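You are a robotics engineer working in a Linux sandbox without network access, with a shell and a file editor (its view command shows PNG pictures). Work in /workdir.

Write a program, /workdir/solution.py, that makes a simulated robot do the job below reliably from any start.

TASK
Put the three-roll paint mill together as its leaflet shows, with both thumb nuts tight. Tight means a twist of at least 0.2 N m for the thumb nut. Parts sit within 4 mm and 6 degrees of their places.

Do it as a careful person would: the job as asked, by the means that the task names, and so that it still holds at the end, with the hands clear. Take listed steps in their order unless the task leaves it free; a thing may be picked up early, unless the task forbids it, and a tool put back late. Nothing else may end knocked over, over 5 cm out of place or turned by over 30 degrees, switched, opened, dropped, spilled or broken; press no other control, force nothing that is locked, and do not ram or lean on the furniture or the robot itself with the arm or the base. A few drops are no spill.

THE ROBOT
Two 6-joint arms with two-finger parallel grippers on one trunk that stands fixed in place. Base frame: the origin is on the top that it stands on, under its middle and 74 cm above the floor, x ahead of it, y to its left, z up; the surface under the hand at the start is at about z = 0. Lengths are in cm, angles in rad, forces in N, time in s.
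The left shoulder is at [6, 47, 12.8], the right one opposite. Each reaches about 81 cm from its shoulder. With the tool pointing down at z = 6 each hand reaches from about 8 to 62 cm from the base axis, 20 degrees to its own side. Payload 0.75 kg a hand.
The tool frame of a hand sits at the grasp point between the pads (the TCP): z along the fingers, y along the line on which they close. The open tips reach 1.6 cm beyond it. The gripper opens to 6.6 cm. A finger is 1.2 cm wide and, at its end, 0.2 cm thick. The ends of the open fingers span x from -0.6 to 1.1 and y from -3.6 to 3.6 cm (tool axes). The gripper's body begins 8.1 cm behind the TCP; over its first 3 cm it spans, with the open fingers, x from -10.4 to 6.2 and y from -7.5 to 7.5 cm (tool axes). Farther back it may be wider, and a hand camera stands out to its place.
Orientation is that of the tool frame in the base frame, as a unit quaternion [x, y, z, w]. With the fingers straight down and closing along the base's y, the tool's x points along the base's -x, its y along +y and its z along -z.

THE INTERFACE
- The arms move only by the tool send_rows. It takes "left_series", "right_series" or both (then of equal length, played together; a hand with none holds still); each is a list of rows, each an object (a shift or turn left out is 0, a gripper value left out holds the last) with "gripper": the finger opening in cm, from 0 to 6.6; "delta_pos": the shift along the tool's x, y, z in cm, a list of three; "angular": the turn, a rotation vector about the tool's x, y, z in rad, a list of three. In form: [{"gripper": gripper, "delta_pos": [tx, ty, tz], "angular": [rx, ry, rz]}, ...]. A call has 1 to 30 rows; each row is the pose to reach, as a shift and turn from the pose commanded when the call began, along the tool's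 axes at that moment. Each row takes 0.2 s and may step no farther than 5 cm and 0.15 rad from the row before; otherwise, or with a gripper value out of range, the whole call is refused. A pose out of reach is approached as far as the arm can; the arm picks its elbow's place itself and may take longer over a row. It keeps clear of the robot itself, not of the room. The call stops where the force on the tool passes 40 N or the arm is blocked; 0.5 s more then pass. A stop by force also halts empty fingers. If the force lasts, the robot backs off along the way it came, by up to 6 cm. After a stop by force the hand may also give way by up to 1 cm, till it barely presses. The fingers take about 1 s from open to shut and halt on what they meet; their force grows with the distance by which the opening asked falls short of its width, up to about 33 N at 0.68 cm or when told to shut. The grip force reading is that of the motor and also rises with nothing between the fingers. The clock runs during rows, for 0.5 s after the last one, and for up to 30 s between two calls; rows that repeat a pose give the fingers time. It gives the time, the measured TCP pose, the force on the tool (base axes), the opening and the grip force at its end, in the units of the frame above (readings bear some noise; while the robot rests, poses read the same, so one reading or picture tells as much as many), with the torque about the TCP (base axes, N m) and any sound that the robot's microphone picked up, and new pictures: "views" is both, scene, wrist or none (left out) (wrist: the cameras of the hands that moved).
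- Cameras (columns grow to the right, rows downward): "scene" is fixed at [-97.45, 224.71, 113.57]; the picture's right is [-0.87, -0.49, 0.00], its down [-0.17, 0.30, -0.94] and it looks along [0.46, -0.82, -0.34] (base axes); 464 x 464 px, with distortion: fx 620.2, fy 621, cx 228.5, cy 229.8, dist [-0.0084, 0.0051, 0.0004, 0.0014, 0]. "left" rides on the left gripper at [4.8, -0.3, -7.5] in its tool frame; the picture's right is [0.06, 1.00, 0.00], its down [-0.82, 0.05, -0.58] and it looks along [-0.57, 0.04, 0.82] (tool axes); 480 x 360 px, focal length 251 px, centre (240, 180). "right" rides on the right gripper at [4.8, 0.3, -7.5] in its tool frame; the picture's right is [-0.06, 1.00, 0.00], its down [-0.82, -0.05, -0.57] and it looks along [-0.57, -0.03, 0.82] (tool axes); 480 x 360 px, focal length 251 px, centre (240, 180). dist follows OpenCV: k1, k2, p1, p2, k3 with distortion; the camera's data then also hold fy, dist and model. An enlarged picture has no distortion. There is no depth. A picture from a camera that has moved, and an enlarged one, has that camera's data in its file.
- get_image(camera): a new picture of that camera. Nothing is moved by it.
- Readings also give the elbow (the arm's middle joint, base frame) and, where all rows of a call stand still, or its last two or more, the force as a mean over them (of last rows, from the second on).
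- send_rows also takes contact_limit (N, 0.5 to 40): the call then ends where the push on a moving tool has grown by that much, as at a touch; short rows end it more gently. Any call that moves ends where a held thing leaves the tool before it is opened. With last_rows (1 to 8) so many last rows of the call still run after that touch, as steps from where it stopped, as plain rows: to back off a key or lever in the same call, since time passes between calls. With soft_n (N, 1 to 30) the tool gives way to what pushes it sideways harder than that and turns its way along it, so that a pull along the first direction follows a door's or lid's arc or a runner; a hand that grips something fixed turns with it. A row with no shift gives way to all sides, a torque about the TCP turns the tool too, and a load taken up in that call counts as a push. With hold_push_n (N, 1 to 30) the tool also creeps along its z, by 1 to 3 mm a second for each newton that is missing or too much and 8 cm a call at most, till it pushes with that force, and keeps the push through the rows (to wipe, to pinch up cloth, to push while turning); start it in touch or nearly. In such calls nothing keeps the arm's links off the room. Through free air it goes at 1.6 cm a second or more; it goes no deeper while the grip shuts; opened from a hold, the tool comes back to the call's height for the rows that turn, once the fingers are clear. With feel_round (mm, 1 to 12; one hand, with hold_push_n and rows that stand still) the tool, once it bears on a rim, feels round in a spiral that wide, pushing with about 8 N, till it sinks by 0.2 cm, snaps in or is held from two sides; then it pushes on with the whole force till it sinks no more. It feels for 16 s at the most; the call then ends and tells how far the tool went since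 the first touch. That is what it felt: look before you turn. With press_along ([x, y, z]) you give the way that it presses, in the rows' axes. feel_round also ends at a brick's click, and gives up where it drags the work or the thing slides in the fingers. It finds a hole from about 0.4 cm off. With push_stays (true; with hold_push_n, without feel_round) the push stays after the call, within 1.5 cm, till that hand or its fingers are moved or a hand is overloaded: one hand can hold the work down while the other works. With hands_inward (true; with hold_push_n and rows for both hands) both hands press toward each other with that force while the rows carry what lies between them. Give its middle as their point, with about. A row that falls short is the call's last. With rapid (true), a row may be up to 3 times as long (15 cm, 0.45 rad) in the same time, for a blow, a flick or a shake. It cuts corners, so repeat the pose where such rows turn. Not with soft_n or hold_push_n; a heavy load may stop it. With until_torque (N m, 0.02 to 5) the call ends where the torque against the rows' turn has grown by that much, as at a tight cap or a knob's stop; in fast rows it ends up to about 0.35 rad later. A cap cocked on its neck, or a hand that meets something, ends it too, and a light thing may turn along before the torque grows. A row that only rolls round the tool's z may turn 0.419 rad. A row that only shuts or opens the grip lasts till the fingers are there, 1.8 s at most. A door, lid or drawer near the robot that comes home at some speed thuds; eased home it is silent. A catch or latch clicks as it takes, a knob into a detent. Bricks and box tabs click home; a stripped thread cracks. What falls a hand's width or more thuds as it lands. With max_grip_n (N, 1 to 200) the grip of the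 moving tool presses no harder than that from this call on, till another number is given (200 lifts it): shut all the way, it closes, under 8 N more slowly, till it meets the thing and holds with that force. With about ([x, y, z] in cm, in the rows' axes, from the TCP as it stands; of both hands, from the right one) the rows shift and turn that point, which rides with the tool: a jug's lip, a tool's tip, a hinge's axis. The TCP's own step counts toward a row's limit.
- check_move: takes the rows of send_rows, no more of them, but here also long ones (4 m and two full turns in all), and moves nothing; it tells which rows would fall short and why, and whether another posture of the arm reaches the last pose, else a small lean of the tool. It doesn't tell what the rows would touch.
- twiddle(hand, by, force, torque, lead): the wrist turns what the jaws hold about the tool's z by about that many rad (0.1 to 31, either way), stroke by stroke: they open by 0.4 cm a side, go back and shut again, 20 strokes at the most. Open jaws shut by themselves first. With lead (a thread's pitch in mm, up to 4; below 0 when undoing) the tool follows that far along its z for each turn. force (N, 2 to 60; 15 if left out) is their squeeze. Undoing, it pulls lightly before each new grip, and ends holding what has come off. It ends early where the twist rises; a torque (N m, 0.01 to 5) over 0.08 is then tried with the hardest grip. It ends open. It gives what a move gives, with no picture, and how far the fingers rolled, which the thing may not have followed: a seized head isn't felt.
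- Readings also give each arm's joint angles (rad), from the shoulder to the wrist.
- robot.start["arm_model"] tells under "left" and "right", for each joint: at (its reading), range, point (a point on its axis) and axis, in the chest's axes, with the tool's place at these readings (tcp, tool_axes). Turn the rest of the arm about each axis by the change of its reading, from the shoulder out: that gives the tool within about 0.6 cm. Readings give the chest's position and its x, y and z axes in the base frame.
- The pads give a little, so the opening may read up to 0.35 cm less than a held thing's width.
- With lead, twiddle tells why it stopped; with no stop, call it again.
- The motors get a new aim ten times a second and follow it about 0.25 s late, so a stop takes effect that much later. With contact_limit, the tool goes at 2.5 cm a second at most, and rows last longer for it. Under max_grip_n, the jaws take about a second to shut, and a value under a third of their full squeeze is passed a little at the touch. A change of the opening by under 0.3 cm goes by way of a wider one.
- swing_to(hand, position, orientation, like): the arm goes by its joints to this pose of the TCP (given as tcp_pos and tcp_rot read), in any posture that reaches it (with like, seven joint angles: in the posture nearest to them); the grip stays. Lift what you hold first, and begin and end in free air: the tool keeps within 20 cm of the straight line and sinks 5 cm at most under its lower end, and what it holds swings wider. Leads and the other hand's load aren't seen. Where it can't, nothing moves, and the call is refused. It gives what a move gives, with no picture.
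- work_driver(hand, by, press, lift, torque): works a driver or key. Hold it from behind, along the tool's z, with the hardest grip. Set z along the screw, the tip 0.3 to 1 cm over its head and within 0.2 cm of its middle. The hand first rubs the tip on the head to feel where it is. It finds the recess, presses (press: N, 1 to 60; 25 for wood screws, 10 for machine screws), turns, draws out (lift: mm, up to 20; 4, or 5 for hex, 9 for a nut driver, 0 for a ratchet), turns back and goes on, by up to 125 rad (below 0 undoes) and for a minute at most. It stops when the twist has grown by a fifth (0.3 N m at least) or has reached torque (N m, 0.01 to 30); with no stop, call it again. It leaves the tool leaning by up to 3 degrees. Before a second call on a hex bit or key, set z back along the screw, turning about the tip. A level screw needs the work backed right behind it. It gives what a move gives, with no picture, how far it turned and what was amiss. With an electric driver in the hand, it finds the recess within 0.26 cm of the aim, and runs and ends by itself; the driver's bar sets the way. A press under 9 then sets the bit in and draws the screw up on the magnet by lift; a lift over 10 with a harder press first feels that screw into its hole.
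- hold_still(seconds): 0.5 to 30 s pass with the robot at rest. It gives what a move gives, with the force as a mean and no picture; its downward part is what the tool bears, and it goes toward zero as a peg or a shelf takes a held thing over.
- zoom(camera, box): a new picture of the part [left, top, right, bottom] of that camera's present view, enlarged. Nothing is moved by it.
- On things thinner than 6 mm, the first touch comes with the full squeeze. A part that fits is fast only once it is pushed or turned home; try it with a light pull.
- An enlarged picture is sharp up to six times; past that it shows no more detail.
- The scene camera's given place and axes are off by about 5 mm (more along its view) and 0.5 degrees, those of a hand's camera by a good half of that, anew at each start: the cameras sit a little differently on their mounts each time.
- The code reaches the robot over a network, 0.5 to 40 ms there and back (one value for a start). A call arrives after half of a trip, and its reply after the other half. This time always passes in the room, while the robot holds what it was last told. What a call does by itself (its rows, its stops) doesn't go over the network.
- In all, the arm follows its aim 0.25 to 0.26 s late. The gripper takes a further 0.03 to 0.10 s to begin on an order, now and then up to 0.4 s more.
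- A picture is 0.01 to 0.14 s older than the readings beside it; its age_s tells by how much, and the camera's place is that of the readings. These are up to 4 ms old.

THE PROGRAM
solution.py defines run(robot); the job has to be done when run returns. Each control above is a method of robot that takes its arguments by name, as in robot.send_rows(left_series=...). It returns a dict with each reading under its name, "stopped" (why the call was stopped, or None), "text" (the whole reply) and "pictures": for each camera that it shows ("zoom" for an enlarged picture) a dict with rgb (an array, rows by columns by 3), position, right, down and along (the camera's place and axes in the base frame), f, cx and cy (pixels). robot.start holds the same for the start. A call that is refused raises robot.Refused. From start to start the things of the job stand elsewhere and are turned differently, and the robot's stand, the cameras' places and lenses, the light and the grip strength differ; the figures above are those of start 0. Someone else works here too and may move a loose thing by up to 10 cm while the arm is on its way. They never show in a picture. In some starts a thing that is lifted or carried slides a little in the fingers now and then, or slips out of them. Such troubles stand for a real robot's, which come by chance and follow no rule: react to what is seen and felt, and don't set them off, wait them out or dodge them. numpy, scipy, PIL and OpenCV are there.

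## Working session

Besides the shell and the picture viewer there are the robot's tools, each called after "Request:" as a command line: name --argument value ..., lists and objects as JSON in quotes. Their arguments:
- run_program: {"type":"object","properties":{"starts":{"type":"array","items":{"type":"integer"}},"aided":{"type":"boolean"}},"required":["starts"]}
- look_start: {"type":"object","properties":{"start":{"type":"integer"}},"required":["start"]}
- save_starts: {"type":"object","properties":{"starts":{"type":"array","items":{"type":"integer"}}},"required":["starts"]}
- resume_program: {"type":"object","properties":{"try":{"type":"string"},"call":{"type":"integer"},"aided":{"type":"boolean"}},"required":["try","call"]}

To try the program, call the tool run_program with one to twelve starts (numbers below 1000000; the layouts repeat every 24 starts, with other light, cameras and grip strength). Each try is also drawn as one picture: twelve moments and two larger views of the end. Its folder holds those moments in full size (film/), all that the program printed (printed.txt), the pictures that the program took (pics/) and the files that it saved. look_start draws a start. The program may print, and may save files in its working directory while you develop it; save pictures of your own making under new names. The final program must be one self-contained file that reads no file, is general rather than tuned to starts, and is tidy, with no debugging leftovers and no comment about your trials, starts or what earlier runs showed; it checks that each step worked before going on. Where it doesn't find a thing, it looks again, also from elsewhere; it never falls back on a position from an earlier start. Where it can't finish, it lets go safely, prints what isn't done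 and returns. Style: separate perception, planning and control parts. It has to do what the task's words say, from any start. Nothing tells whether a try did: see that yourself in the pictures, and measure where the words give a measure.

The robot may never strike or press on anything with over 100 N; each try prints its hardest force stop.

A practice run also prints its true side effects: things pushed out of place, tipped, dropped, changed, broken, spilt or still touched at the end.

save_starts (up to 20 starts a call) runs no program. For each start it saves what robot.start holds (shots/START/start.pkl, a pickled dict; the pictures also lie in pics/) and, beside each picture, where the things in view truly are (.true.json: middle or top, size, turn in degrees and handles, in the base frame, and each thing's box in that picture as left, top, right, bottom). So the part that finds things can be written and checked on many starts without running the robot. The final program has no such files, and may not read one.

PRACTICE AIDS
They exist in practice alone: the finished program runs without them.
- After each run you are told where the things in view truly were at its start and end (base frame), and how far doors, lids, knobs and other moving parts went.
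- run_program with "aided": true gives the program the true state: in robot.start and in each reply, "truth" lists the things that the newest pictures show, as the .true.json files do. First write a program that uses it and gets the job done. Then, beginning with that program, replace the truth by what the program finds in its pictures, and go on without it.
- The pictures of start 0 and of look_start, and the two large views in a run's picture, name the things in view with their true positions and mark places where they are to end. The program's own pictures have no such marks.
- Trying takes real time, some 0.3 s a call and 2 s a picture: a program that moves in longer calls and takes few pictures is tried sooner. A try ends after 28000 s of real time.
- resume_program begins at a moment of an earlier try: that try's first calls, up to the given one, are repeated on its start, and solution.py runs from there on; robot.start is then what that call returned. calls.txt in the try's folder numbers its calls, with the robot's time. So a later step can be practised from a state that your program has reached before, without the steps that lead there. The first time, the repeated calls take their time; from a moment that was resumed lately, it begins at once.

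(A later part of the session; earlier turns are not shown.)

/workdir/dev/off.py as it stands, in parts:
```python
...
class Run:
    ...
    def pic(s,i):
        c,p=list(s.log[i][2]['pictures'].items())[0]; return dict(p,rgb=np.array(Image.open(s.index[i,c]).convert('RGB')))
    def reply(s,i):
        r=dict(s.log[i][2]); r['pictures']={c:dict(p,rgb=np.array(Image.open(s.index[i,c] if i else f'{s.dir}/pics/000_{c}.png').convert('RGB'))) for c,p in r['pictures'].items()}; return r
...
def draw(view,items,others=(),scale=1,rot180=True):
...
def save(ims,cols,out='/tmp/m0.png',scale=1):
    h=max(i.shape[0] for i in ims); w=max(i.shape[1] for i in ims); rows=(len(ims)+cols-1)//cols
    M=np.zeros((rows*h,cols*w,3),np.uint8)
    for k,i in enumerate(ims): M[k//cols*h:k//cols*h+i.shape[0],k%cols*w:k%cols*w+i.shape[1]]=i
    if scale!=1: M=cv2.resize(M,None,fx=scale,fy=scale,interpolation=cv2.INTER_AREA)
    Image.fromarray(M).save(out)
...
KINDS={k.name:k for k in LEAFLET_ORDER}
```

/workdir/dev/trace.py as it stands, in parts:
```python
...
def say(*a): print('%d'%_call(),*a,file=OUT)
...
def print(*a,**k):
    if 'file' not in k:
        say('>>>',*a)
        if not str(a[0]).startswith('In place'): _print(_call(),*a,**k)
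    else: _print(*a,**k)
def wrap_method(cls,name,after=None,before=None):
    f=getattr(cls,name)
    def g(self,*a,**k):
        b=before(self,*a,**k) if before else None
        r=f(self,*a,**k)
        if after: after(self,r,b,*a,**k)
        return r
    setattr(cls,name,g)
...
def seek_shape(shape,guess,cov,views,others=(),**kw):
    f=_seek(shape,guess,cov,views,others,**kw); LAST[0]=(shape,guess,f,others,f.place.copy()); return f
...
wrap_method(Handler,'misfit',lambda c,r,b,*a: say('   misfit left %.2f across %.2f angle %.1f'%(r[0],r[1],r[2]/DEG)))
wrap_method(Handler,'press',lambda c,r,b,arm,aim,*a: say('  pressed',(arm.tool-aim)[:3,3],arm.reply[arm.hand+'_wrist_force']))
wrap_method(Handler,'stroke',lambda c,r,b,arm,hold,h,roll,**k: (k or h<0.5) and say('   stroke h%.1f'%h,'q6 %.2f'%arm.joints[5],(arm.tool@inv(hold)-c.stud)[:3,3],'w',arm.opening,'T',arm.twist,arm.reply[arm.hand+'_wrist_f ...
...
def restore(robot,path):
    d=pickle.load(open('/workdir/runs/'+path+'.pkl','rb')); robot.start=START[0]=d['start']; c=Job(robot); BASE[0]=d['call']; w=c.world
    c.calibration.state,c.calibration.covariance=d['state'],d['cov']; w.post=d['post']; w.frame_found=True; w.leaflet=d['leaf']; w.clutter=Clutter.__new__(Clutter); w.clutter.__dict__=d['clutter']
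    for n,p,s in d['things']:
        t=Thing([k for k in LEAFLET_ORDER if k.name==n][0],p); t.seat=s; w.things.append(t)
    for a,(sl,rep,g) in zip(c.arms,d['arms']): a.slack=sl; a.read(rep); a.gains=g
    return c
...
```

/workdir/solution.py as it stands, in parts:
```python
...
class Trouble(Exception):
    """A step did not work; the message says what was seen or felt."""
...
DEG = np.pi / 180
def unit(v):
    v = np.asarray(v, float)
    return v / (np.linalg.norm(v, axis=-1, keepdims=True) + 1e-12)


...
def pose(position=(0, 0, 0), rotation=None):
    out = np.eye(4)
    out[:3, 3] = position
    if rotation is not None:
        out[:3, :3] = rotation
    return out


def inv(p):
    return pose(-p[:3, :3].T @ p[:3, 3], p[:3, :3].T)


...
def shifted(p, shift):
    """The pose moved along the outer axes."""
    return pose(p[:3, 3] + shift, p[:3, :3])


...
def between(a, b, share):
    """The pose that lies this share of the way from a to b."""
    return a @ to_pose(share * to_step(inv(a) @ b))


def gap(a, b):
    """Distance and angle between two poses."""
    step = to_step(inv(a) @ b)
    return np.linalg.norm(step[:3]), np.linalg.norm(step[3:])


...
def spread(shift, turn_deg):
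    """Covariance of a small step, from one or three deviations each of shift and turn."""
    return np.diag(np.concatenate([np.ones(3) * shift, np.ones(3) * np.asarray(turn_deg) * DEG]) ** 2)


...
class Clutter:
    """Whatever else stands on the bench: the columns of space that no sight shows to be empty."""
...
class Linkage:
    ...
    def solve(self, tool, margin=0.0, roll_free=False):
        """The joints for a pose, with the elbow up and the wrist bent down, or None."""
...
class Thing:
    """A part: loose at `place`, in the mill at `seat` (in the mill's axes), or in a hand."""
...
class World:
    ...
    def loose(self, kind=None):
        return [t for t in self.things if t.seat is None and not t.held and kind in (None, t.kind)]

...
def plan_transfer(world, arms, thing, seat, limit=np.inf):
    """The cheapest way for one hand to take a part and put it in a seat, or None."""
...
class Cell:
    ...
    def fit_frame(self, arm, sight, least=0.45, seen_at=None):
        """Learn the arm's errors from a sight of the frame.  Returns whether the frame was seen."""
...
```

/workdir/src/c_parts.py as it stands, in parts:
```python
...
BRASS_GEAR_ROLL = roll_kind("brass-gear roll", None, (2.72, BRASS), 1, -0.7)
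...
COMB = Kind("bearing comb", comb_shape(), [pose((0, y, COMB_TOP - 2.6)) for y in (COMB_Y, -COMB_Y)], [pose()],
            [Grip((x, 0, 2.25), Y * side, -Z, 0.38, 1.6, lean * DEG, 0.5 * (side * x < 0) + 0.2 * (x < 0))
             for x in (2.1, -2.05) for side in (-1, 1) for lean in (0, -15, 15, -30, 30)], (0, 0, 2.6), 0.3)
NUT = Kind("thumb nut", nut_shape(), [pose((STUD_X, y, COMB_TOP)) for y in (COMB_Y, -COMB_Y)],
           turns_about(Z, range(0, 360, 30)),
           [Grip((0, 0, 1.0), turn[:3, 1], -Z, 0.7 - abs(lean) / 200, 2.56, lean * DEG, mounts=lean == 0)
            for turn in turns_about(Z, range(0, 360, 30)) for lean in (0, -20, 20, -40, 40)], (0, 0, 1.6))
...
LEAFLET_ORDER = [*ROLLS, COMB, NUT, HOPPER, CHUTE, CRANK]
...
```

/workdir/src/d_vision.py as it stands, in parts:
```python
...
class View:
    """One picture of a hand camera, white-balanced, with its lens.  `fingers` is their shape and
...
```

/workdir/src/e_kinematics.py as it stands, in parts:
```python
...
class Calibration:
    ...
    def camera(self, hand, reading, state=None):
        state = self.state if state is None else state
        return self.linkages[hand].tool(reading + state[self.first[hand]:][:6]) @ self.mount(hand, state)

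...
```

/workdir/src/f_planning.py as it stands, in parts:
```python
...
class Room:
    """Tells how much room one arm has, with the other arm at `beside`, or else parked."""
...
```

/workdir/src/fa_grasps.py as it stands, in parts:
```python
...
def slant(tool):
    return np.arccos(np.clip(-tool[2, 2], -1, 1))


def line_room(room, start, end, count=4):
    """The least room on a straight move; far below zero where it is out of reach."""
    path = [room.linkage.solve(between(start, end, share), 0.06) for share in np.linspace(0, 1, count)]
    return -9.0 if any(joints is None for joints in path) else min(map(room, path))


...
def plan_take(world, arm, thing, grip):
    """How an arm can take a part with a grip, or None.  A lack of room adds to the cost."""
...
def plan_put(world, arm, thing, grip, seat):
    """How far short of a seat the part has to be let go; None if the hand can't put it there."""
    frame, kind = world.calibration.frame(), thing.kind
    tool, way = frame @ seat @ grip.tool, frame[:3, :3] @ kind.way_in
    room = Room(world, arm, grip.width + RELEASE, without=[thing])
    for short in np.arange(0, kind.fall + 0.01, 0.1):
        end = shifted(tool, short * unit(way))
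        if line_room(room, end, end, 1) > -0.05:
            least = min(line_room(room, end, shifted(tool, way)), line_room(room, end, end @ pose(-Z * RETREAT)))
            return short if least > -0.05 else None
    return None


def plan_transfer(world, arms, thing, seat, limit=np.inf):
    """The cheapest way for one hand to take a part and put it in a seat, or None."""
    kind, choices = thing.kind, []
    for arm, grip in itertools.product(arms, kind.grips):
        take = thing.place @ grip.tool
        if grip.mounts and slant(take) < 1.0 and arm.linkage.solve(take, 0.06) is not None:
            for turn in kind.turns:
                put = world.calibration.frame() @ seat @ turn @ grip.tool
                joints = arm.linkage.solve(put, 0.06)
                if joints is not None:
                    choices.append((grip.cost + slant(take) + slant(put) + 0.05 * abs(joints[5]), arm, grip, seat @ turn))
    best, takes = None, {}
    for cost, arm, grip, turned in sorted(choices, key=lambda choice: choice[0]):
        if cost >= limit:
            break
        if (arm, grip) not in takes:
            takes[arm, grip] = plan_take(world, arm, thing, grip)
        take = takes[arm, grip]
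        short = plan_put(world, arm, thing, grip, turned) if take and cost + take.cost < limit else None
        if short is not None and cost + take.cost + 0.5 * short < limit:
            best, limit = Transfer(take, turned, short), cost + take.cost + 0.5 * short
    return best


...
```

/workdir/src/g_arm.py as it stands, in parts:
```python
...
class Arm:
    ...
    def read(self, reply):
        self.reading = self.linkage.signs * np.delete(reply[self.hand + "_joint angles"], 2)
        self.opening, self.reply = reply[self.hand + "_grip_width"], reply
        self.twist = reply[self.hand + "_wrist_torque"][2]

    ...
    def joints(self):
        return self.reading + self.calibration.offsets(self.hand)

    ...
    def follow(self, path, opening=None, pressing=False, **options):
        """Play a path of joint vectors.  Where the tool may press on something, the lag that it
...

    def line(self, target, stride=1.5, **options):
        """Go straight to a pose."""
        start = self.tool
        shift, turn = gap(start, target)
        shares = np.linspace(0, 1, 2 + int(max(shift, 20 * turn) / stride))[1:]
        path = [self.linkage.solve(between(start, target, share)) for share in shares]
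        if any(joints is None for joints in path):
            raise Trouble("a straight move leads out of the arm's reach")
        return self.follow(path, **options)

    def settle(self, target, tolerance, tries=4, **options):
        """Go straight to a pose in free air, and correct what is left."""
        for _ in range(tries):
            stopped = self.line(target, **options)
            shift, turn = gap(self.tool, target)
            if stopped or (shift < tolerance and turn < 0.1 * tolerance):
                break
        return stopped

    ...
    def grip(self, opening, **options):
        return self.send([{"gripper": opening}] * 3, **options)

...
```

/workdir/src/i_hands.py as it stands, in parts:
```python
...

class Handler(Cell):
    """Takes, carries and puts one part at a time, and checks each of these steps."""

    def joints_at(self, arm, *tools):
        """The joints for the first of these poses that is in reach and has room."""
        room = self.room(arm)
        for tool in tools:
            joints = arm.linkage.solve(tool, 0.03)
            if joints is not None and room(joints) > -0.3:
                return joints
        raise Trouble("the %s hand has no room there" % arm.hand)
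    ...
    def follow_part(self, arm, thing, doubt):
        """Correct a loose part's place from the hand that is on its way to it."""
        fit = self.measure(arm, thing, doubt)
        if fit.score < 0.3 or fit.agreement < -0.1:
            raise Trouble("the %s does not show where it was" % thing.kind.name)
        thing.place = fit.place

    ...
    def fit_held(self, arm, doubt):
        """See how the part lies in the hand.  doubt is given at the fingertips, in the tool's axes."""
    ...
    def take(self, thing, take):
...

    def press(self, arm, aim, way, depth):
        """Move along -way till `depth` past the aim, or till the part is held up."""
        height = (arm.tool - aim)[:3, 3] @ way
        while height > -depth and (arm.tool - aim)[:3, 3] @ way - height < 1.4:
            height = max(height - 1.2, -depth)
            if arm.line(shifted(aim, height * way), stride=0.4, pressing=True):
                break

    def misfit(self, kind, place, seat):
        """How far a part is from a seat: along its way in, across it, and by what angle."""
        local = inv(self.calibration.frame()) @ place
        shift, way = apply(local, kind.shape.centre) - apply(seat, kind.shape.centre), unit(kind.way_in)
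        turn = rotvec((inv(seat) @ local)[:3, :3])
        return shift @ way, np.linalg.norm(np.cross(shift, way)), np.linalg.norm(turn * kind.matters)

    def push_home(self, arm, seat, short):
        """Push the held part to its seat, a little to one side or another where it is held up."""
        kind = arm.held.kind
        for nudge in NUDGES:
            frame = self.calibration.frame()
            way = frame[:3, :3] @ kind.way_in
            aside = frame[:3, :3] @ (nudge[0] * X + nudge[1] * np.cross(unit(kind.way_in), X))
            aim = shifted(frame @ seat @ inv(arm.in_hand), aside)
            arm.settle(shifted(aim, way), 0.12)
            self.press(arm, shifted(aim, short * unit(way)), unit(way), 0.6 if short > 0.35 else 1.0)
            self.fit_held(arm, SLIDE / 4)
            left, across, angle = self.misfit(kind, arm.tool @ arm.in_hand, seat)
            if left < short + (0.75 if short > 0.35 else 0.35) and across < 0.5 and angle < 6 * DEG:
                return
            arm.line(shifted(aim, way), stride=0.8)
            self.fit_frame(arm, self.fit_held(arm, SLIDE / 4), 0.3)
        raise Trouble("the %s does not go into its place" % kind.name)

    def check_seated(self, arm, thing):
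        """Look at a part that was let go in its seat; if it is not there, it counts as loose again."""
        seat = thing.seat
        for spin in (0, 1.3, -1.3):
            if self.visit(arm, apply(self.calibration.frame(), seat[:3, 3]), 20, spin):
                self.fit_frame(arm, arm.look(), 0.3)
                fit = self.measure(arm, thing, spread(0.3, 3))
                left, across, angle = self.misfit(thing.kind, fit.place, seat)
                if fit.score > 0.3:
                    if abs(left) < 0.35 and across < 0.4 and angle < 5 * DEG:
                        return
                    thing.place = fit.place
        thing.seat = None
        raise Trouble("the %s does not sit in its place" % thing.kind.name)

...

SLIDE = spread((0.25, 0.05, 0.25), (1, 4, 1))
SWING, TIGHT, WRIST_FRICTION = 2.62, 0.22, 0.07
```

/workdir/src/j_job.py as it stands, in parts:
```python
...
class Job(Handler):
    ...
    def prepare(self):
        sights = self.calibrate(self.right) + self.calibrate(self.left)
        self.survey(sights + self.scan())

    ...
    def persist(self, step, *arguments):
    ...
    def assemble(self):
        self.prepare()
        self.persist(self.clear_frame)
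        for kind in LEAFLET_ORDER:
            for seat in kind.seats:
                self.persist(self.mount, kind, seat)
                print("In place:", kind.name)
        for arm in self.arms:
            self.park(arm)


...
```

View /tmp/m0.png

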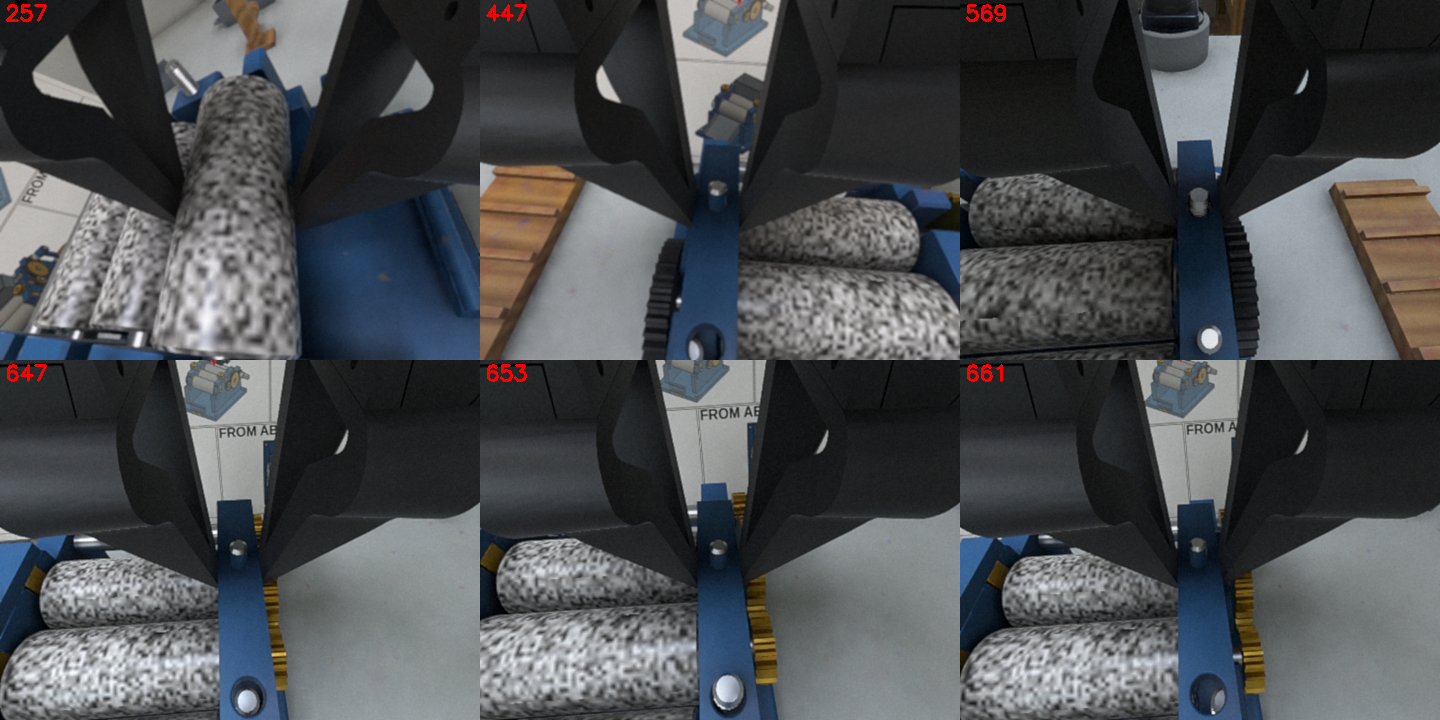

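```bash
cd /workdir; python3 - <<'E'
import re
p='src/i_hands.py'; s=open(p).read()
a=s.index("    def press(self"); b=s.index("    def misfit(")
s=s[:a]+'''    def feel_in(self, arm, aim, way, short, near):
        """Push the tool lightly along -way till it is `short` of its aim.  Where the part is held up,
        rub it round in widening circles; it is rubbed just once if it is `near` the aim by then."""
        across = np.array([X, np.cross(way, X)]) if abs(way[2]) > 0.5 else np.array([Z, np.cross(way, Z)])
        aside, stalls = np.zeros(3), 0

        def height():
            return (arm.tool - aim)[:3, 3] @ way

        while height() > short + 0.1 and stalls < (2 if height() < near else 5):
            before = height()
            sink = max(before - PUSH - 0.1 * stalls, short - (PUSH if short == 0 else 0.2))
            spiral = rubbing(0.2 * stalls - 0.05, 0.2 * stalls + 0.2) @ across if stalls else []
            path = [shifted(aim, aside + (before + sink) / 2 * way)] * (stalls == 0)
            arm.trace(path + [shifted(aim, aside + sink * way + shift) for shift in (*spiral, 0)], pressing=True)
            if before - height() < 0.25:
                stalls += 1
            elif stalls:
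                aside, stalls = (arm.tool - aim)[:3, 3] - height() * way, 0

'''+s[b:]
a=s.index("    def push_home(self"); b=s.index("    def check_seated(")
s=s[:a]+'''    def push_home(self, arm, seat, short):
        """Push the held part to its seat, or so far in that it will fall the rest of the way."""
        kind = arm.held.kind
        for _ in range(3):
            frame = self.calibration.frame()
            way, aim = frame[:3, :3] @ kind.way_in, frame @ seat @ inv(arm.in_hand)
            arm.settle(shifted(aim, way), 0.12)
            self.feel_in(arm, aim, unit(way), short, kind.fall + 0.4)
            self.fit_held(arm, SLIDE / 4)
            left, across, angle = self.misfit(kind, arm.tool @ arm.in_hand, seat)
            if left < kind.fall + 0.4 and across < 0.6 and angle < 7 * DEG:
                return
            arm.line(shifted(arm.tool, way - left * unit(way)), stride=0.8)
            self.fit_frame(arm, self.fit_held(arm, SLIDE / 4), 0.3)
        raise Trouble("the %s does not go into its place" % kind.name)

'''+s[b:]
s=s.replace('''SLIDE = spread((0.25, 0.05, 0.25), (1, 4, 1))
SWING, TIGHT, WRIST_FRICTION = 2.62, 0.22, 0.07
''','').rstrip()+"\n"
s=s.replace('''

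class Handler(Cell):''','''
SLIDE = spread((0.25, 0.05, 0.25), (1, 4, 1))
PUSH = 0.9
SWING, TIGHT, WRIST_FRICTION = 2.62, 0.22, 0.07


def rubbing(inner, outer, turns=3):
    """Points of a flat spiral from one radius to another."""
    angles = np.arange(12 * turns) * np.pi / 6
    return np.linspace(inner, outer, len(angles))[:, None] * np.column_stack([np.cos(angles), np.sin(angles)])


class Handler(Cell):''')
s=s.replace("if fit.score < 0.3 or fit.agreement < -0.1:","if fit.score < (0.3 if fit.agreement > -0.1 else 0.5):")
open(p,'w').write(s)
p='src/g_arm.py'; s=open(p).read()
a=s.index("    def line(self"); b=s.index("    def settle(")
s=s[:a]+'''    def trace(self, poses, **options):
        """Go through some poses, one in each row."""
        path = [self.linkage.solve(tool) for tool in poses]
        if any(joints is None for joints in path):
            raise Trouble("a move leads out of the %s arm's reach" % self.hand)
        return self.follow(path, **options)

    def line(self, target, stride=1.5, **options):
        """Go straight to a pose."""
        start = self.tool
        shift, turn = gap(start, target)
        shares = np.linspace(0, 1, 2 + int(max(shift, 20 * turn) / stride))[1:]
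        return self.trace([between(start, target, share) for share in shares], **options)

'''+s[b:]
open(p,'w').write(s)
p='src/c_parts.py'; s=open(p).read()
s=s.replace("0.5 * (side * x < 0) + 0.2 * (x < 0))","0.5 * (side * x < 0) + 0.6 * (x > 0))").replace("(0, 0, 2.6), 0.3)","(0, 0, 2.6), 0.5)")
open(p,'w').write(s)
p='dev/trace.py'; s=open(p).read()
s=s.replace('''wrap_method(Handler,'press',lambda c,r,b,arm,aim,*a: say('  pressed',(arm.tool-aim)[:3,3],arm.reply[arm.hand+'_wrist_force']))''',
'''AIM=[None]
wrap_method(Handler,'feel_in',lambda *a: AIM.__setitem__(0,None),lambda c,arm,aim,*a: AIM.__setitem__(0,aim))
wrap_method(Arm,'trace',lambda arm,r,b,poses,**k: AIM[0] is not None and say('    rub' if len(poses)>5 else '    push',(poses[-1]-AIM[0])[:3,3],'->',(arm.tool-AIM[0])[:3,3],arm.reply[arm.hand+'_wrist_force']))''')
open(p,'w').write(s)
E
cat > dev/res.py <<'E'
@recorded
def run(robot):
    c=restore(robot,CK); c.finish()
E
python3 - <<'E'
p='/workdir/src/j_job.py'; s=open(p).read()
s=s.replace('''        self.prepare()
        self.persist(self.clear_frame)
        for kind in LEAFLET_ORDER:
            for seat in kind.seats:
''','''        self.prepare()
        self.finish()

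    def finish(self):
        self.persist(self.clear_frame)
        for kind in LEAFLET_ORDER:
            for seat in kind.seats[sum(thing.kind is kind and thing.seat is not None for thing in self.world.things):]:
''')
open(p,'w').write(s)
E
cat > dev/ck.sh <<'E'
#!/bin/bash
# dev/ck.sh RUN N [extra tails] : build a solution.py that goes on from a checkpoint
echo "CK='$1/ck$2'" > /workdir/dev/ckname.py; r=$1; n=$2; shift; shift
cd /workdir; python3 dev/build.py rec trace ckname res "$@"; grep "CHECKPOINT ${n%c} " runs/$r/trace.txt
E
chmod +x dev/ck.sh; cat dev/build.py; dev/ck.sh 027_start1 4
cat > /tmp/t1.py <<'E'
exec(open('/workdir/dev/off.py').read())
class Fake: pass
def offline(path):
    d=pickle.load(open('/workdir/runs/'+path+'.pkl','rb')); robot=Fake(); robot.start=d['start']; c=Job(robot); w=c.world
    c.calibration.state,c.calibration.covariance=d['state'],d['cov']; w.post=d['post']; w.frame_found=True; w.leaflet=d['leaf']; w.clutter=Clutter.__new__(Clutter); w.clutter.__dict__=d['clutter']
    for n,p,s in d['things']:
        t=Thing(KINDS[n],p); t.seat=s; w.things.append(t)
    for a,(sl,rep,g) in zip(c.arms,d['arms']): a.slack=sl; a.read(rep); a.gains=g
    return c
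E
cat /tmp/t1.py | tail -n +2 >> dev/off.py
cat > /tmp/t1.py <<'E'
exec(open('/workdir/dev/off.py').read())
c=offline('027_start1/ck1'); th=c.world.loose(BRASS_GEAR_ROLL)[0]
tr=plan_transfer(c.world,c.arms,th,BRASS_GEAR_ROLL.seats[0]); arm=tr.take.arm; print(arm.hand,tr.short)
F=c.calibration.frame(); 
for h in (0,2,4,5.8,6.3,7.8,9.8,13.8):
    t=shifted(F@tr.seat@tr.take.grip.tool,h*Z); q=arm.linkage.solve(t,-0.5); print(h,q,arm.linkage.solve(t,0.03) is not None)
print(arm.linkage.low,arm.linkage.high)
E
python3 /tmp/t1.py
```

```text
import sys,glob
src=''.join(open(f).read().rstrip('\n')+'\n\n\n' for f in sorted(glob.glob('/workdir/src/*.py'))).rstrip('\n')+'\n'
for f in sys.argv[1:]: src+='\n\n'+open('/workdir/dev/'+f+'.py').read()
open('/workdir/solution.py','w').write(src)
578 CHECKPOINT 4 call 578
left 1.7000000000000002
0 [-0.99  0.82  0.8  -0.15  1.31  0.62] True
2 [-0.99  0.82  0.74 -0.15  1.37  0.61] True
4 [-0.99  0.83  0.66 -0.15  1.44  0.6 ] True
5.8 [-0.99  0.84  0.56 -0.15  1.52  0.59] True
6.3 [-0.99  0.85  0.53 -0.15  1.54  0.58] True
7.8 [-0.99  0.9   0.39 -0.15  1.63  0.57] False
9.8 None False
13.8 None False
[-3.05 -1.82  0.03 -3.05 -1.83 -3.05] [3.05 1.22 3.11 3.05 2.2  3.05]
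```

```bash
cd /workdir; python3 - <<'E'
p='src/fa_grasps.py'; s=open(p).read()
s=s.replace("line_room(room, end, shifted(tool, way)), line_room","line_room(room, end, shifted(tool, way + 1.5 * Z), 5), line_room")
s=s.replace("choices.append((grip.cost + slant(take) + slant(put) + 0.05 * abs(joints[5]), arm, grip, seat @ turn))",
"strain = 0.05 * abs(joints[5]) + 2 * max(0, 0.9 - joints[2])\n                    choices.append((grip.cost + slant(take) + slant(put) + strain, arm, grip, seat @ turn))")
open(p,'w').write(s)
E
dev/ck.sh 027_start1 4
```

```text
578 CHECKPOINT 4 call 578
```

Request:
resume_program --try "027_start1" --call 578 --aided true

```text
start 1: the program ran to its end; ended at 915 s after 134 calls; force stops 0; side effects: none; picture: runs/028_start1/film.png
truly, at the start (base frame, cm): two-gear roll middle [34.9, 17.5, 3.4], turned -90.0 degrees; brass-gear roll middle [19.3, 17.3, 2.3], turned -128.0 degrees; black-gear roll middle [42.1, 17.8, 3.4], turned -90.0 degrees; bearing comb middle [20.3, -22.7, 1.9], turned 158.0 degrees; bearing comb middle [16.7, 4.8, 1.9], turned 65.0 degrees; steel hopper middle [35.7, -43.5, 2.0], turned 171.0 degrees; steel apron chute middle [53.7, -36.2, 0.9], turned 120.0 degrees; roll mill crank middle [33.4, -34.0, 5.1], turned 90.0 degrees; thumb nut middle [22.0, -37.4, 0.8], turned 43.0 degrees; thumb nut middle [17.1, -6.7, 0.8], turned -86.0 degrees; leaflet middle [57.7, -3.4, 13.3], turned -88.0 degrees; piston middle [32.4, 32.5, 4.1], turned -90.0 degrees; palm knob middle [23.9, 34.0, 1.2], turned 90.0 degrees; steel barrel middle [33.4, 40.5, 3.1], turned -90.0 degrees; brass screw cap middle [24.4, 41.0, 0.8], turned 90.0 degrees
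truly, at the end (base frame, cm): two-gear roll middle [33.4, -4.0, 7.3], turned -90.0 degrees; brass-gear roll middle [37.5, -4.6, 7.3], turned -90.0 degrees; black-gear roll middle [29.3, -3.3, 7.3], turned -90.0 degrees; bearing comb middle [33.4, 1.7, 9.8], turned -90.0 degrees; bearing comb middle [33.5, -9.5, 9.8], turned -90.0 degrees; steel hopper middle [35.7, -43.5, 2.0], turned 171.0 degrees; steel apron chute middle [53.7, -36.2, 0.9], turned 120.0 degrees; roll mill crank middle [33.4, -34.0, 5.1], turned 90.0 degrees; thumb nut middle [22.0, -37.4, 0.8], turned 43.0 degrees; thumb nut middle [17.1, -6.7, 0.8], turned -86.0 degrees; steel barrel middle [33.4, 40.5, 3.1], turned -90.0 degrees; brass screw cap middle [24.4, 41.0, 0.8], turned 90.0 degrees; piston middle [32.4, 32.5, 4.1], turned -90.0 degrees; palm knob middle [23.9, 34.0, 1.2], turned 90.0 degrees; leaflet middle [59.7, 53.0, 13.3], turned -90.0 degrees; leaflet middle [57.7, -3.4, 13.3], turned -88.0 degrees
670 Trouble: no hand can get at the thumb nut
678 Trouble: no hand can get at the thumb nut
686 Trouble: no hand can get at the thumb nut
694 Trouble: no hand can get at the thumb nut
702 Trouble: no hand can get at the thumb nut
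710 Trouble: no hand can get at the thumb nut
712 Traceback (most recent call last):
  File "solution.py", line 2069, in run
    try: f(Recorder(robot))
         ~^^^^^^^^^^^^^^^^^
  File "solution.py", line 2159, in run
    c=restore(robot,CK); c.finish()
                         ~~~~~~~~^^
  File "solution.py", line 2029, in finish
    self.persist(self.mount, kind, seat)
    ~~~~~~~~~~~~^^^^^^^^^^^^^^^^^^^^^^^^
  File "solution.py", line 2014, in persist
    return step(*arguments)
  File "solution.py", line 2093, in g
    r=f(self,*a,**k)
  File "solution.py", line 1988, in mount
    self.relay(thing, seat)
    ~~~~~~~~~~^^^^^^^^^^^^^
  File "solution.py", line 1968, in relay
    raise Trouble("no hand can get at the %s" % thing.kind.name)
<run_path>.Trouble: no hand can get at the thumb nut

712 cpu 7
```

```bash
cd /workdir; head -50 runs/028_start1/trace.txt | cut -c1-150; cat > /tmp/t1.py <<'E'
exec(open('/workdir/dev/off.py').read())
c=offline('028_start1/ck5'); w=c.world
for th in w.loose(NUT):
    print(th.centre)
    for arm in c.arms:
        for g in NUT.grips[::5][::3]:
            t=th.place@g.tool; room=Room(w,arm,g.width,without=[th]); print(arm.hand,line_room(room,t,t,1), bool(plan_take(w,arm,th,g)), plan_put(w,arm,th,g,NUT.seats[0]))
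E
python3 /tmp/t1.py
```

```text
578 CHECKPOINT 4 call 578
578 CHECKPOINT 4 call 578
585   refind bearing comb True m0.66 [13.71 23.1   1.57] y-92 moved 0.9 true [14.2, 22.9, 1.9] y-93 t0
585 TAKE bearing comb left slant 0 at [-2.05  0.    1.87] open 3.6 cost 0.0 out [[0.0, 0.0, 5.0]]
589    measure s0.86 n446 d[0.26 0.16 0.06] [ 0.5 -0.3  0.3] a0.93 [13.97 23.25  1.64] y-92 true [14.2, 22.9, 1.9] y-93 t0
592    measure s0.87 n479 d[ 0.04 -0.01  0.06] [ 0.2 -0.1 -0.1] a0.93 [14.01 23.23  1.7 ] y-92 true [14.2, 22.9, 1.9] y-93 t0
598    held s0.69 n192 d[ 0.04 -0.01 -0.  ] [0.  0.5 0. ] w 1.54 [13.77 23.54  6.64] y-92 true [14.0, 23.3, 6.9] y-93 t0
598  SET DOWN [10. -4.  0.]
601    held s0.74 n190 d[ 0.01 -0.   -0.02] [-0.1 -0.  -0. ] w 1.54 [10.03 -3.98  6.32] y-30 true [10.5, -4.3, 6.7] y-30 t1
621   refind bearing comb True m0.54 [ 9.66 -4.26  1.78] y-30 moved 0.3 true [10.3, -4.5, 1.9] y-30 t0
621 TAKE bearing comb right slant 0 at [-2.05  0.    1.87] open 3.6 cost 0.0 out [[0.0, 0.0, 5.0]]
624    measure s0.94 n459 d[ 0.16 -0.09  0.01] [-0.2 -0.5 -0.1] a0.97 [ 9.82 -4.17  1.79] y-30 true [10.3, -4.5, 1.9] y-30 t0
630    measure s0.92 n488 d[ 0.01 -0.03  0.  ] [ 0.  0. -0.] a0.99 [ 9.85 -4.17  1.79] y-30 true [10.3, -4.5, 1.9] y-30 t0
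638    held s0.89 n195 d[ 0.02 -0.    0.02] [-0.3  0.2 -0.2] w 1.54 [ 9.77 -4.19  6.42] y-30 true [10.2, -4.5, 6.5] y-30 t1
638  SEAT short 0.0
640    held s0.87 n194 d[0.   0.   0.03] [ 0.1 -0.  -0. ] w 1.54 [33.01 -9.77 19.96] y-90 true [33.6, -9.8, 20.0] y-90 t1
640    frame True s0.72 n94 d[-0.01 -0.05 -0.01] [-0.1  0.   0. ]
643    held s0.79 n195 d[0.02 0.   0.04] [-0.  -0.4 -0.1] w 1.54 [32.84 -9.59 12.26] y-90 true [33.4, -9.6, 12.2] y-90 t1
643    frame False s0.66 n26 d[0.02 0.02 0.  ] [ 0.  0. -0.]
649     push [0.   0.   1.79] -> [0.05 0.24 1.99] [0.5, 0.1, 1.2]
650     push [0.   0.   1.09] -> [0.06 0.08 1.32] [-1.1, 0.1, 0.4]
651     push [0.   0.   0.42] -> [0.08 0.11 0.66] [-0.8, 0.5, 1.7]
652     push [ 0.    0.   -0.24] -> [0.09 0.14 0.22] [0.1, 1.0, 9.5]
653     push [ 0.    0.   -0.68] -> [0.08 0.12 0.22] [-2.4, -0.5, 13.5]
655     rub [ 0.    0.   -0.78] -> [0.1  0.13 0.18] [-1.2, -2.5, 10.9]
656    held s0.73 n157 d[-0.01  0.    0.03] [-0.   0.2  0.1] w 1.54 [32.89 -9.45  9.86] y-90 true [33.5, -9.5, 9.8] y-90 t1
656    misfit left 0.25 across 0.18 angle 0.9
662    frame True s0.74 n377 d[-0.08  0.14  0.12] [ 0.1 -0.1 -0.1]
664    measure s0.57 n709 d[0.1  0.09 0.01] [-0.4 -0.3  0.2] a0.47 [32.89 -9.51  9.62] y-90 true [33.5, -9.5, 9.8] y-90 t0
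664    misfit left 0.01 across 0.13 angle 0.5
664 >>> In place: bearing comb
664 CHECKPOINT 5 call 664
670   refind thumb nut True m0.62 [16.63 -6.51  0.28] y-90 moved 0.2 true [17.1, -6.7, 0.8] y-86 t0
670 >>> Trouble: no hand can get at the thumb nut
678   refind thumb nut True m0.61 [16.59 -6.44  0.17] y-89 moved 0.1 true [17.1, -6.7, 0.8] y-86 t0
678 >>> Trouble: no hand can get at the thumb nut
686   refind thumb nut True m0.61 [16.6  -6.43  0.1 ] y-90 moved 0.1 true [17.1, -6.7, 0.8] y-86 t0
686 >>> Trouble: no hand can get at the thumb nut
694   refind thumb nut True m0.60 [16.56 -6.45  0.04] y-89 moved 0.1 true [17.1, -6.7, 0.8] y-86 t0
694 >>> Trouble: no hand can get at the thumb nut
702   refind thumb nut True m0.61 [16.61 -6.5   0.28] y-90 moved 0.3 true [17.1, -6.7, 0.8] y-86 t0
702 >>> Trouble: no hand can get at the thumb nut
710   refind thumb nut True m0.61 [16.55 -6.47  0.17] y-89 moved 0.1 true [17.1, -6.7, 0.8] y-86 t0
710 >>> Trouble: no hand can get at the thumb nut
712 >>> Traceback (most recent call last):
  File "solution.py", line 2069, in run
    try: f(Recorder(robot))
         ~^^^^^^^^^^^^^^^^^
  File "solution.py", line 2159, in run
    c=restore(robot,CK); c.finish()
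[16.59 -6.45  0.05]
left -0.47465846544360346 False 0.0
left -0.4815499566782606 False 0.0
left -0.48337832714717566 False 0.0
left -0.48884889235408524 False 0.0
right -0.47465846544360346 False 0.0
right -0.4815499566782677 False 0.0
right -0.48337832714717943 False 0.0
right -0.4888488923540748 False 0.0
[ 20.84 -37.12   0.73]
left -9.0 False 0.0
left -9.0 False 0.0
left -9.0 False 0.0
left -9.0 False 0.0
right 0.2748828222310462 True 0.0
right 0.2748253478811937 True 0.0
right 0.27494560085254616 True 0.0
right 0.2747873636867695 True 0.0
```

```bash
cd /workdir; cat src/da_search.py
```

```text
# ======================================================================================
# Perception: finding things on the bench
# ======================================================================================

CELL = 0.4


def blur(image, sigma):
    return cv2.GaussianBlur(image, (0, 0), sigma)


def ramp(values, low, high):
    return np.clip((values - low) / (high - low), 0, 1)


def disc(radius):
    return cv2.getStructuringElement(cv2.MORPH_ELLIPSE, (2 * int(radius) + 1,) * 2)


def materials_of(view, pixels_per_cm):
    """For each of the materials up to PAPER, how much each pixel looks like it, from 0 to 1.

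    Against the bench, sheet steel is a little bluer, and granite and paper are a little warmer."""
    soft = blur(view.raw, 1.1)
    tint, brightness = looks(soft)[..., 0], soft.mean(2)
    green = (2 * soft[..., 1] - soft[..., 0] - soft[..., 2]) / (soft.sum(2) + soft[..., 1] + 40)
    light, grain = looks(view.raw)[..., 1], max(1.0, pixels_per_cm / 9)
    rough = blur(cv2.medianBlur(np.abs(blur(light, 0.5 * grain) - blur(light, 1.5 * grain)), 5), grain)
    grey, lit, warm = ramp(np.abs(tint), 0.14, 0.09), ramp(brightness, 55, 85), ramp(tint, -0.12, -0.24)
    bench = ramp(np.abs(tint), 0.022, 0.012) * ramp(rough, 0.03, 0.015) * lit
    speckled = grey * lit * ramp(tint, 0.02, 0.005) * ramp(rough, 0.015, 0.035)
    return [bench, ramp(tint, 0.14, 0.26), warm * ramp(green, 0.01, 0.04),
            grey * ramp(tint, 0.014, 0.028) * ramp(brightness, 25, 45),
            cv2.morphologyEx(speckled, cv2.MORPH_OPEN, disc(0.8 * pixels_per_cm)), grey * ramp(brightness, 105, 70),
            warm * ramp(green, 0.04, 0.01), 1 - bench]


class Sight:
    """The views of a hand's camera from one posture.  Its pose follows the calibration."""

    def __init__(self, hand, reading, calibration, view):
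        self.hand, self.reading, self.calibration, self.views = hand, reading, calibration, [view]

    def camera(self, state=None):
        return self.calibration.camera(self.hand, self.reading, state)

    def placed(self, scene):
        """A scene in the camera's axes."""
        inward = inv(self.camera())
        return [(shape, inward @ place) for shape, place in scene]

    def materials(self):
        return materials_of(self.views[0], self.views[0].f / (self.camera()[2, 3] + 2))

    def agreement(self, shape, place, others):
        """How well the materials suit a shape at a pose in the camera, from -1 to 1, and the
        share of the shape that is in view.  Its main material must not go on beyond its outline."""
        view = self.views[0]
        corners = view.project(apply(place, shape.corners))
        low, high = corners.min(0) - 7, corners.max(0) + 7
        pixels = np.stack(np.meshgrid(*np.linspace(low, high, 44).T), -1)
        rays = view.rays(pixels).reshape(-1, 3)
        depth, material = (a.reshape(44, 44) for a in cast_scene([(shape, place)], rays)[:2])
        other_depth = cast_scene(others, rays)[0].reshape(44, 44)
        shown = view.holds(pixels) & (depth < other_depth + 0.5)
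        size = 1 + 2 * np.round(66 / (high - low)[::-1]).astype(int)
        inner = ndimage.minimum_filter(material, size) == ndimage.maximum_filter(material, size)
        parts = [read_at(self.materials[m], pixels)[shown & inner & (material == m)] for m in range(BLUE, STEEL)]
        weights = np.sqrt([len(part) for part in parts])
        fits = [2 * part.mean() - 1 if len(part) else 0 for part in parts]
        outside = view.holds(pixels) & inner & np.isinf(depth) & np.isinf(other_depth)
        outside &= ndimage.maximum_filter(np.isfinite(depth), 2 * size + 3)
        main = BLUE + weights.argmax()
        spill = (main != PAPER) * read_at(self.materials[main], pixels)[outside].sum() / (outside.sum() + 1)
        return (weights @ fits / (weights.sum() + 1e-9) - 2 * max(0, spill - 0.1),
                shown.sum() / max(1, np.isfinite(depth).sum()))


class Chart:
    """A part of the bench as several sights show it, seen from straight above.

    Only a thing's true height brings the sights into agreement, so drawings on the leaflet do
    not pass for parts.  What the known `scene` hides or accounts for is left out."""

    def __init__(self, sights, area, scene, cell=CELL):
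        self.cells = np.stack(np.meshgrid(*(np.arange(*span, cell) for span in area), indexing="ij"), -1)
        self.sights, self.layers = [], {}
        for sight in sights:
            rays = sight.views[0].rays(sight.views[0].grid(3))
            depth, material, _ = cast_scene(sight.placed(scene), rays.reshape(-1, 3))
            depth = cv2.erode(np.minimum(depth, 1e3).reshape(rays.shape[:2]).astype(np.float32), disc(1))
            self.sights.append((sight, depth, material.reshape(depth.shape)))

    def level(self, height):
        """For each sight: where it has the cells of a level, how steeply it looks down on them
        (0 where they are out of view), and how far behind them the known scene lies."""
        points = np.dstack([self.cells, np.full(self.cells.shape[:2], height)])
        for sight, depth, known in self.sights:
            view, inward = sight.views[0], inv(sight.camera())
            seen = apply(inward, points)
            pixels = view.project(seen)
            steepness = np.maximum(-unit(seen) @ inward[:3, 2], 0) * view.holds(pixels) * (seen[..., 2] > 5)
            yield sight, known, pixels, steepness, read_at(depth, pixels / 3) - seen[..., 2]

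    def layer(self, material, height):
        """The mean share of a material at a level.  It fades where no sight has a say."""
        if (material, height) not in self.layers:
            total, weight = 0, 0.02
            for sight, known, pixels, steepness, behind in self.level(height):
                due = cv2.dilate((known == material).astype(np.float32), disc(1))
                say = steepness ** 4 * (behind > -0.5)
                total = total + say * read_at(sight.materials[material], pixels) * (1 - read_at(due, pixels / 3))
                weight = weight + say
            self.layers[material, height] = (total / weight).astype(np.float32)
        return self.layers[material, height]

    def peaks(self, stencil, count, least=0.25):
        """The places where the chart is most like a stencil: pairs of likeness and pose."""
        scores = np.zeros((len(stencil.yaws), *self.cells.shape[:2]), np.float32)
        for key, (points, weights) in stencil.groups.items():
            for score, yaw in zip(scores, stencil.yaws):
                index = np.round(points @ rot(Z * yaw)[:2, :2].T / CELL).astype(int)
                reach = np.abs(index).max(0)
                kernel = np.zeros(2 * reach + 1, np.float32)
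                np.add.at(kernel, tuple((index + reach).T), weights)
                score += cv2.filter2D(self.layer(*key), -1, kernel, borderType=cv2.BORDER_CONSTANT)
        found = []
        while len(found) < count and scores.max() > least:
            k, i, j = np.unravel_index(scores.argmax(), scores.shape)
            found.append((scores[k, i, j], pose((*self.cells[i, j], 0), rot(Z * stencil.yaws[k])) @ stencil.rest))
            apart = np.linalg.norm(self.cells - self.cells[i, j], axis=2) > stencil.size
            scores[np.abs(wrap(stencil.yaws - stencil.yaws[k])) < 0.9] *= apart
        return found


def resting(shape, rotation=None):
    """The pose of a shape that is turned so and lies on the bench, with its middle over the origin."""
    place = pose(rotation=rotation) @ pose(-shape.centre)
    return shifted(place, -Z * apply(place, shape.corners)[:, 2].min())


class Stencil:
    """What a shape at rest shows from above: its materials at their heights, weighted so that a
    perfect match sums to 1, and a margin in which its main material has to end."""

    MARGIN = 1.2

    def __init__(self, shape, rotation=None, lift=0.0, yaws=range(0, 360, 10)):
        self.rest = shifted(resting(shape, rotation), lift * Z)
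        extent = np.abs(apply(self.rest, shape.corners)).max(0)
        self.yaws, self.size = np.array(yaws) * DEG, max(2.0, 0.7 * extent[:2].max())
        cells = np.stack(np.meshgrid(*(np.arange(-e, e, CELL / 2) for e in extent[:2] + self.MARGIN)), -1)
        eye, inward = Z * 1e4, inv(self.rest)
        rays = (np.dstack([cells, np.zeros(cells.shape[:2])]) - eye).reshape(-1, 3) @ inward[:3, :3].T
        depth, material = (a.reshape(cells.shape[:2]) for a in shape.cast(apply(inward, eye), rays)[:2])
        step = max(1.0, round(extent[2] / 5))
        height = np.round(eye[2] * (1 - np.minimum(depth, 1)) / step) * step
        roots = np.sqrt([(material == m).sum() * (TABLE < m < STEEL) for m in range(HOLE + 1)])
        distance, nearest = ndimage.distance_transform_edt(material != roots.argmax(), CELL / 2, return_indices=True)
        margin = (material == TABLE) & (distance > 0.3) & (distance < self.MARGIN)
        weights = ((roots > 0) / np.maximum(roots, 1))[material] / roots.sum() - 0.7 * margin / margin.sum()
        keys = np.dstack([np.where(margin, roots.argmax(), material), np.where(margin, height[tuple(nearest)], height)])
        self.groups = {}
        for key in np.unique(keys[weights != 0], axis=0):
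            chosen = (keys == key).all(2) & (weights != 0)
            self.groups[int(key[0]), key[1]] = cells[chosen], weights[chosen]


class Clutter:
    """Whatever else stands on the bench: the columns of space that no sight shows to be empty."""

    STEP, LOW, TOP = 0.8, 7, 24

    def __init__(self, sights, area, scene):
        chart = Chart(sights, area, scene, self.STEP)
        bare = {sight: cv2.erode(blur(sight.materials[TABLE], 1.0), disc(2)) for sight in sights}
        columns = [np.ones(chart.cells.shape[:2], bool)]
        for height in np.arange(self.STEP, self.TOP, self.STEP):
            empty, filled = 0, 0
            for sight, _, pixels, steepness, behind in chart.level(height):
                has_say, is_bare = (steepness > 0.4) & (behind > 500), read_at(bare[sight], pixels) > 0.5
                empty, filled = empty + (has_say & is_bare), filled + (has_say & ~is_bare)
            columns.append(columns[-1] & (filled >= 2) & (filled > 4 * empty))
        solid = np.dstack([columns[1], *columns[1:], np.zeros_like(columns[0])])
        solid[0, 0, 0] = True
        self.field = self.STEP * (ndimage.distance_transform_edt(~solid) - ndimage.distance_transform_edt(solid))
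        self.corner = np.append(chart.cells[0, 0], 0)

    def distance(self, points):
        """How far points are from the clutter.  Low down, shadows and the blur round known things
        swell it, so there it counts for less."""
        index = (points - self.corner) / self.STEP
        inner = index.clip(0, np.array(self.field.shape) - 1)
        distance = ndimage.map_coordinates(self.field, inner.T, order=1) + self.STEP * np.linalg.norm(index - inner, axis=1)
        return np.where(points[:, 2] < self.LOW, distance + 1.5, distance + 0.5)


class Finding:
    """Where a shape seems to be; merit runs from 0 to 1."""

    def __init__(self, merit, place):
        self.merit, self.place = merit, place

    def __gt__(self, other):
        return self.merit > other.merit


def examine(sights, shape, place, doubt, scene, most=3):
    """Fit a shape near a pose in the sights that show it best."""
    ranked = []
    for sight in sights:
        camera, view = sight.camera(), sight.views[0]
        centre = apply(inv(camera) @ place, shape.centre)
        if centre[2] > 5 and view.holds(view.project(apply(inv(camera) @ place, shape.corners))).mean() > 0.3:
            shown = sight.agreement(shape, inv(camera) @ place, sight.placed(scene))[1]
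            ranked.append((shown ** 2 * max(0.1, -unit(centre) @ camera[2, :3]) / np.linalg.norm(centre), sight))
    merits, places, weights = [], [], []
    for weight, sight in sorted(ranked, key=lambda entry: -entry[0])[:most]:
        camera, others = sight.camera(), sight.placed(scene)
        fit = seek_shape(shape, inv(camera) @ place, doubt, sight.views, others)
        agreement, shown = sight.agreement(shape, fit.place, others)
        merits.append(fit.score * max(agreement, 0) * min(1, 2 * shown))
        places.append(to_step(inv(place) @ camera @ fit.place))
        weights.append(weight + 1e-9)
    if not merits:
        return Finding(0.0, place)
    step = np.average(places, 0, np.multiply(weights, np.square(merits) + 1e-6))
    return Finding(np.average(merits, weights=weights), place @ to_pose(step))


class Pattern:
    """How to look for a shape: the merit that a finding needs, the ways in which the shape may
    rest, and how far it may be from these."""

    def __init__(self, shape, least, doubt, *stencils):
        self.shape, self.least, self.doubt = shape, least, doubt
        self.stencils = [Stencil(shape, **options) for options in stencils or [{}]]

    def examine(self, sights, place, scene):
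        return examine(sights, self.shape, place, turned_about_centre(self.doubt, self.shape, place), scene)

    def search(self, sights, area, scene, hints=(), count=6):
        """The best place for the shape in an area of the bench or at some hinted poses, or None."""
        chart = Chart(sights, area, scene)
        peaks = sorted((peak for s in self.stencils for peak in chart.peaks(s, count)), key=lambda peak: -peak[0])
        places = [place for likeness, place in peaks[:2 * count] if likeness > 0.6 * peaks[0][0]]
        best = Finding(0.0, None)
        for place in [*hints, *places]:
            best = max(best, self.examine(sights, place, scene))
        if best.merit > 0:
            best = max(best, self.examine(sights, best.place, scene))
        return best if best.merit > self.least else None


def turned_about_centre(doubt, shape, place):
    """A covariance given about a shape's middle and along the bench's axes, in the shape's own axes."""
    return carry(doubt, pose(shape.centre, place[:3, :3].T))


def around(point, reach):
    return [(middle - reach, middle + reach) for middle in point[:2]]


# Parts are sought in this order, so that a roll with more gears can't pass for one with fewer.
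ON_BENCH = spread((0.5, 0.5, 0.15), (1, 1, 5))
PATTERNS = {CRANK: Pattern(CRANK_ON_POST, 0.25, ON_BENCH),
            **{kind: Pattern(kind.shape, 0.15, spread(0.5, 5), {"lift": -0.3}, {"lift": 0.8}) for kind in ROLLS},
            **{kind: Pattern(kind.shape, 0.25, ON_BENCH) for kind in (CHUTE, HOPPER, COMB)},
            NUT: Pattern(NUT.shape, 0.4, ON_BENCH, {"yaws": [0]})}
FRAME_PATTERN = Pattern(FRAME, 0.3, spread(1.0, 5))
BOARD_PATTERN = Pattern(BOARD, 0.4, spread((2, 2, 0.3), (0.5, 1, 5)), *({"yaws": [yaw]} for yaw in (-7, 0, 7)))
```

```bash
cd /workdir; cat > /tmp/t1.py <<'E'
exec(open('/workdir/dev/off.py').read())
R=Run('028_start1'); c=offline('028_start1/ck5'); w=c.world
th=w.loose(NUT)[0]; ims=[]
for i,(n,kw,r) in enumerate(R.log):
    if i>86 and i<101 and n=='zoom':
        arm=c.left if kw['camera']=='left' else c.right; arm.read(r) if 'left_joint angles' in r else arm.read(R.log[i-1][2])
        cam=c.calibration.camera(arm.hand,arm.reading); v=View(R.pic(i),arm.gains)
        g=inv(cam)@pose((16.6,-6.45,0)); f=seek_shape(NUT.shape,g,spread((.5,.5,2),(1,1,5)),[View(R.pic(i-1),arm.gains),v]); print(i,f.score,(cam@f.place)[:3,3])
        ims.append(draw(v,[(NUT.shape,f.place)]))
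save(ims,2)
E
python3 /tmp/t1.py
```

```text
Traceback (most recent call last):
  File "/tmp/t1.py", line 6, in <module>
    arm=c.left if kw['camera']=='left' else c.right; arm.read(r) if 'left_joint angles' in r else arm.read(R.log[i-1][2])
                                                                                                  ~~~~~~~~^^^^^^^^^^^^^^^
  File "/workdir/src/g_arm.py", line 23, in read
    self.reading = self.linkage.signs * np.delete(reply[self.hand + "_joint angles"], 2)
                                                  ~~~~~^^^^^^^^^^^^^^^^^^^^^^^^^^^^^
KeyError: 'right_joint angles'
```

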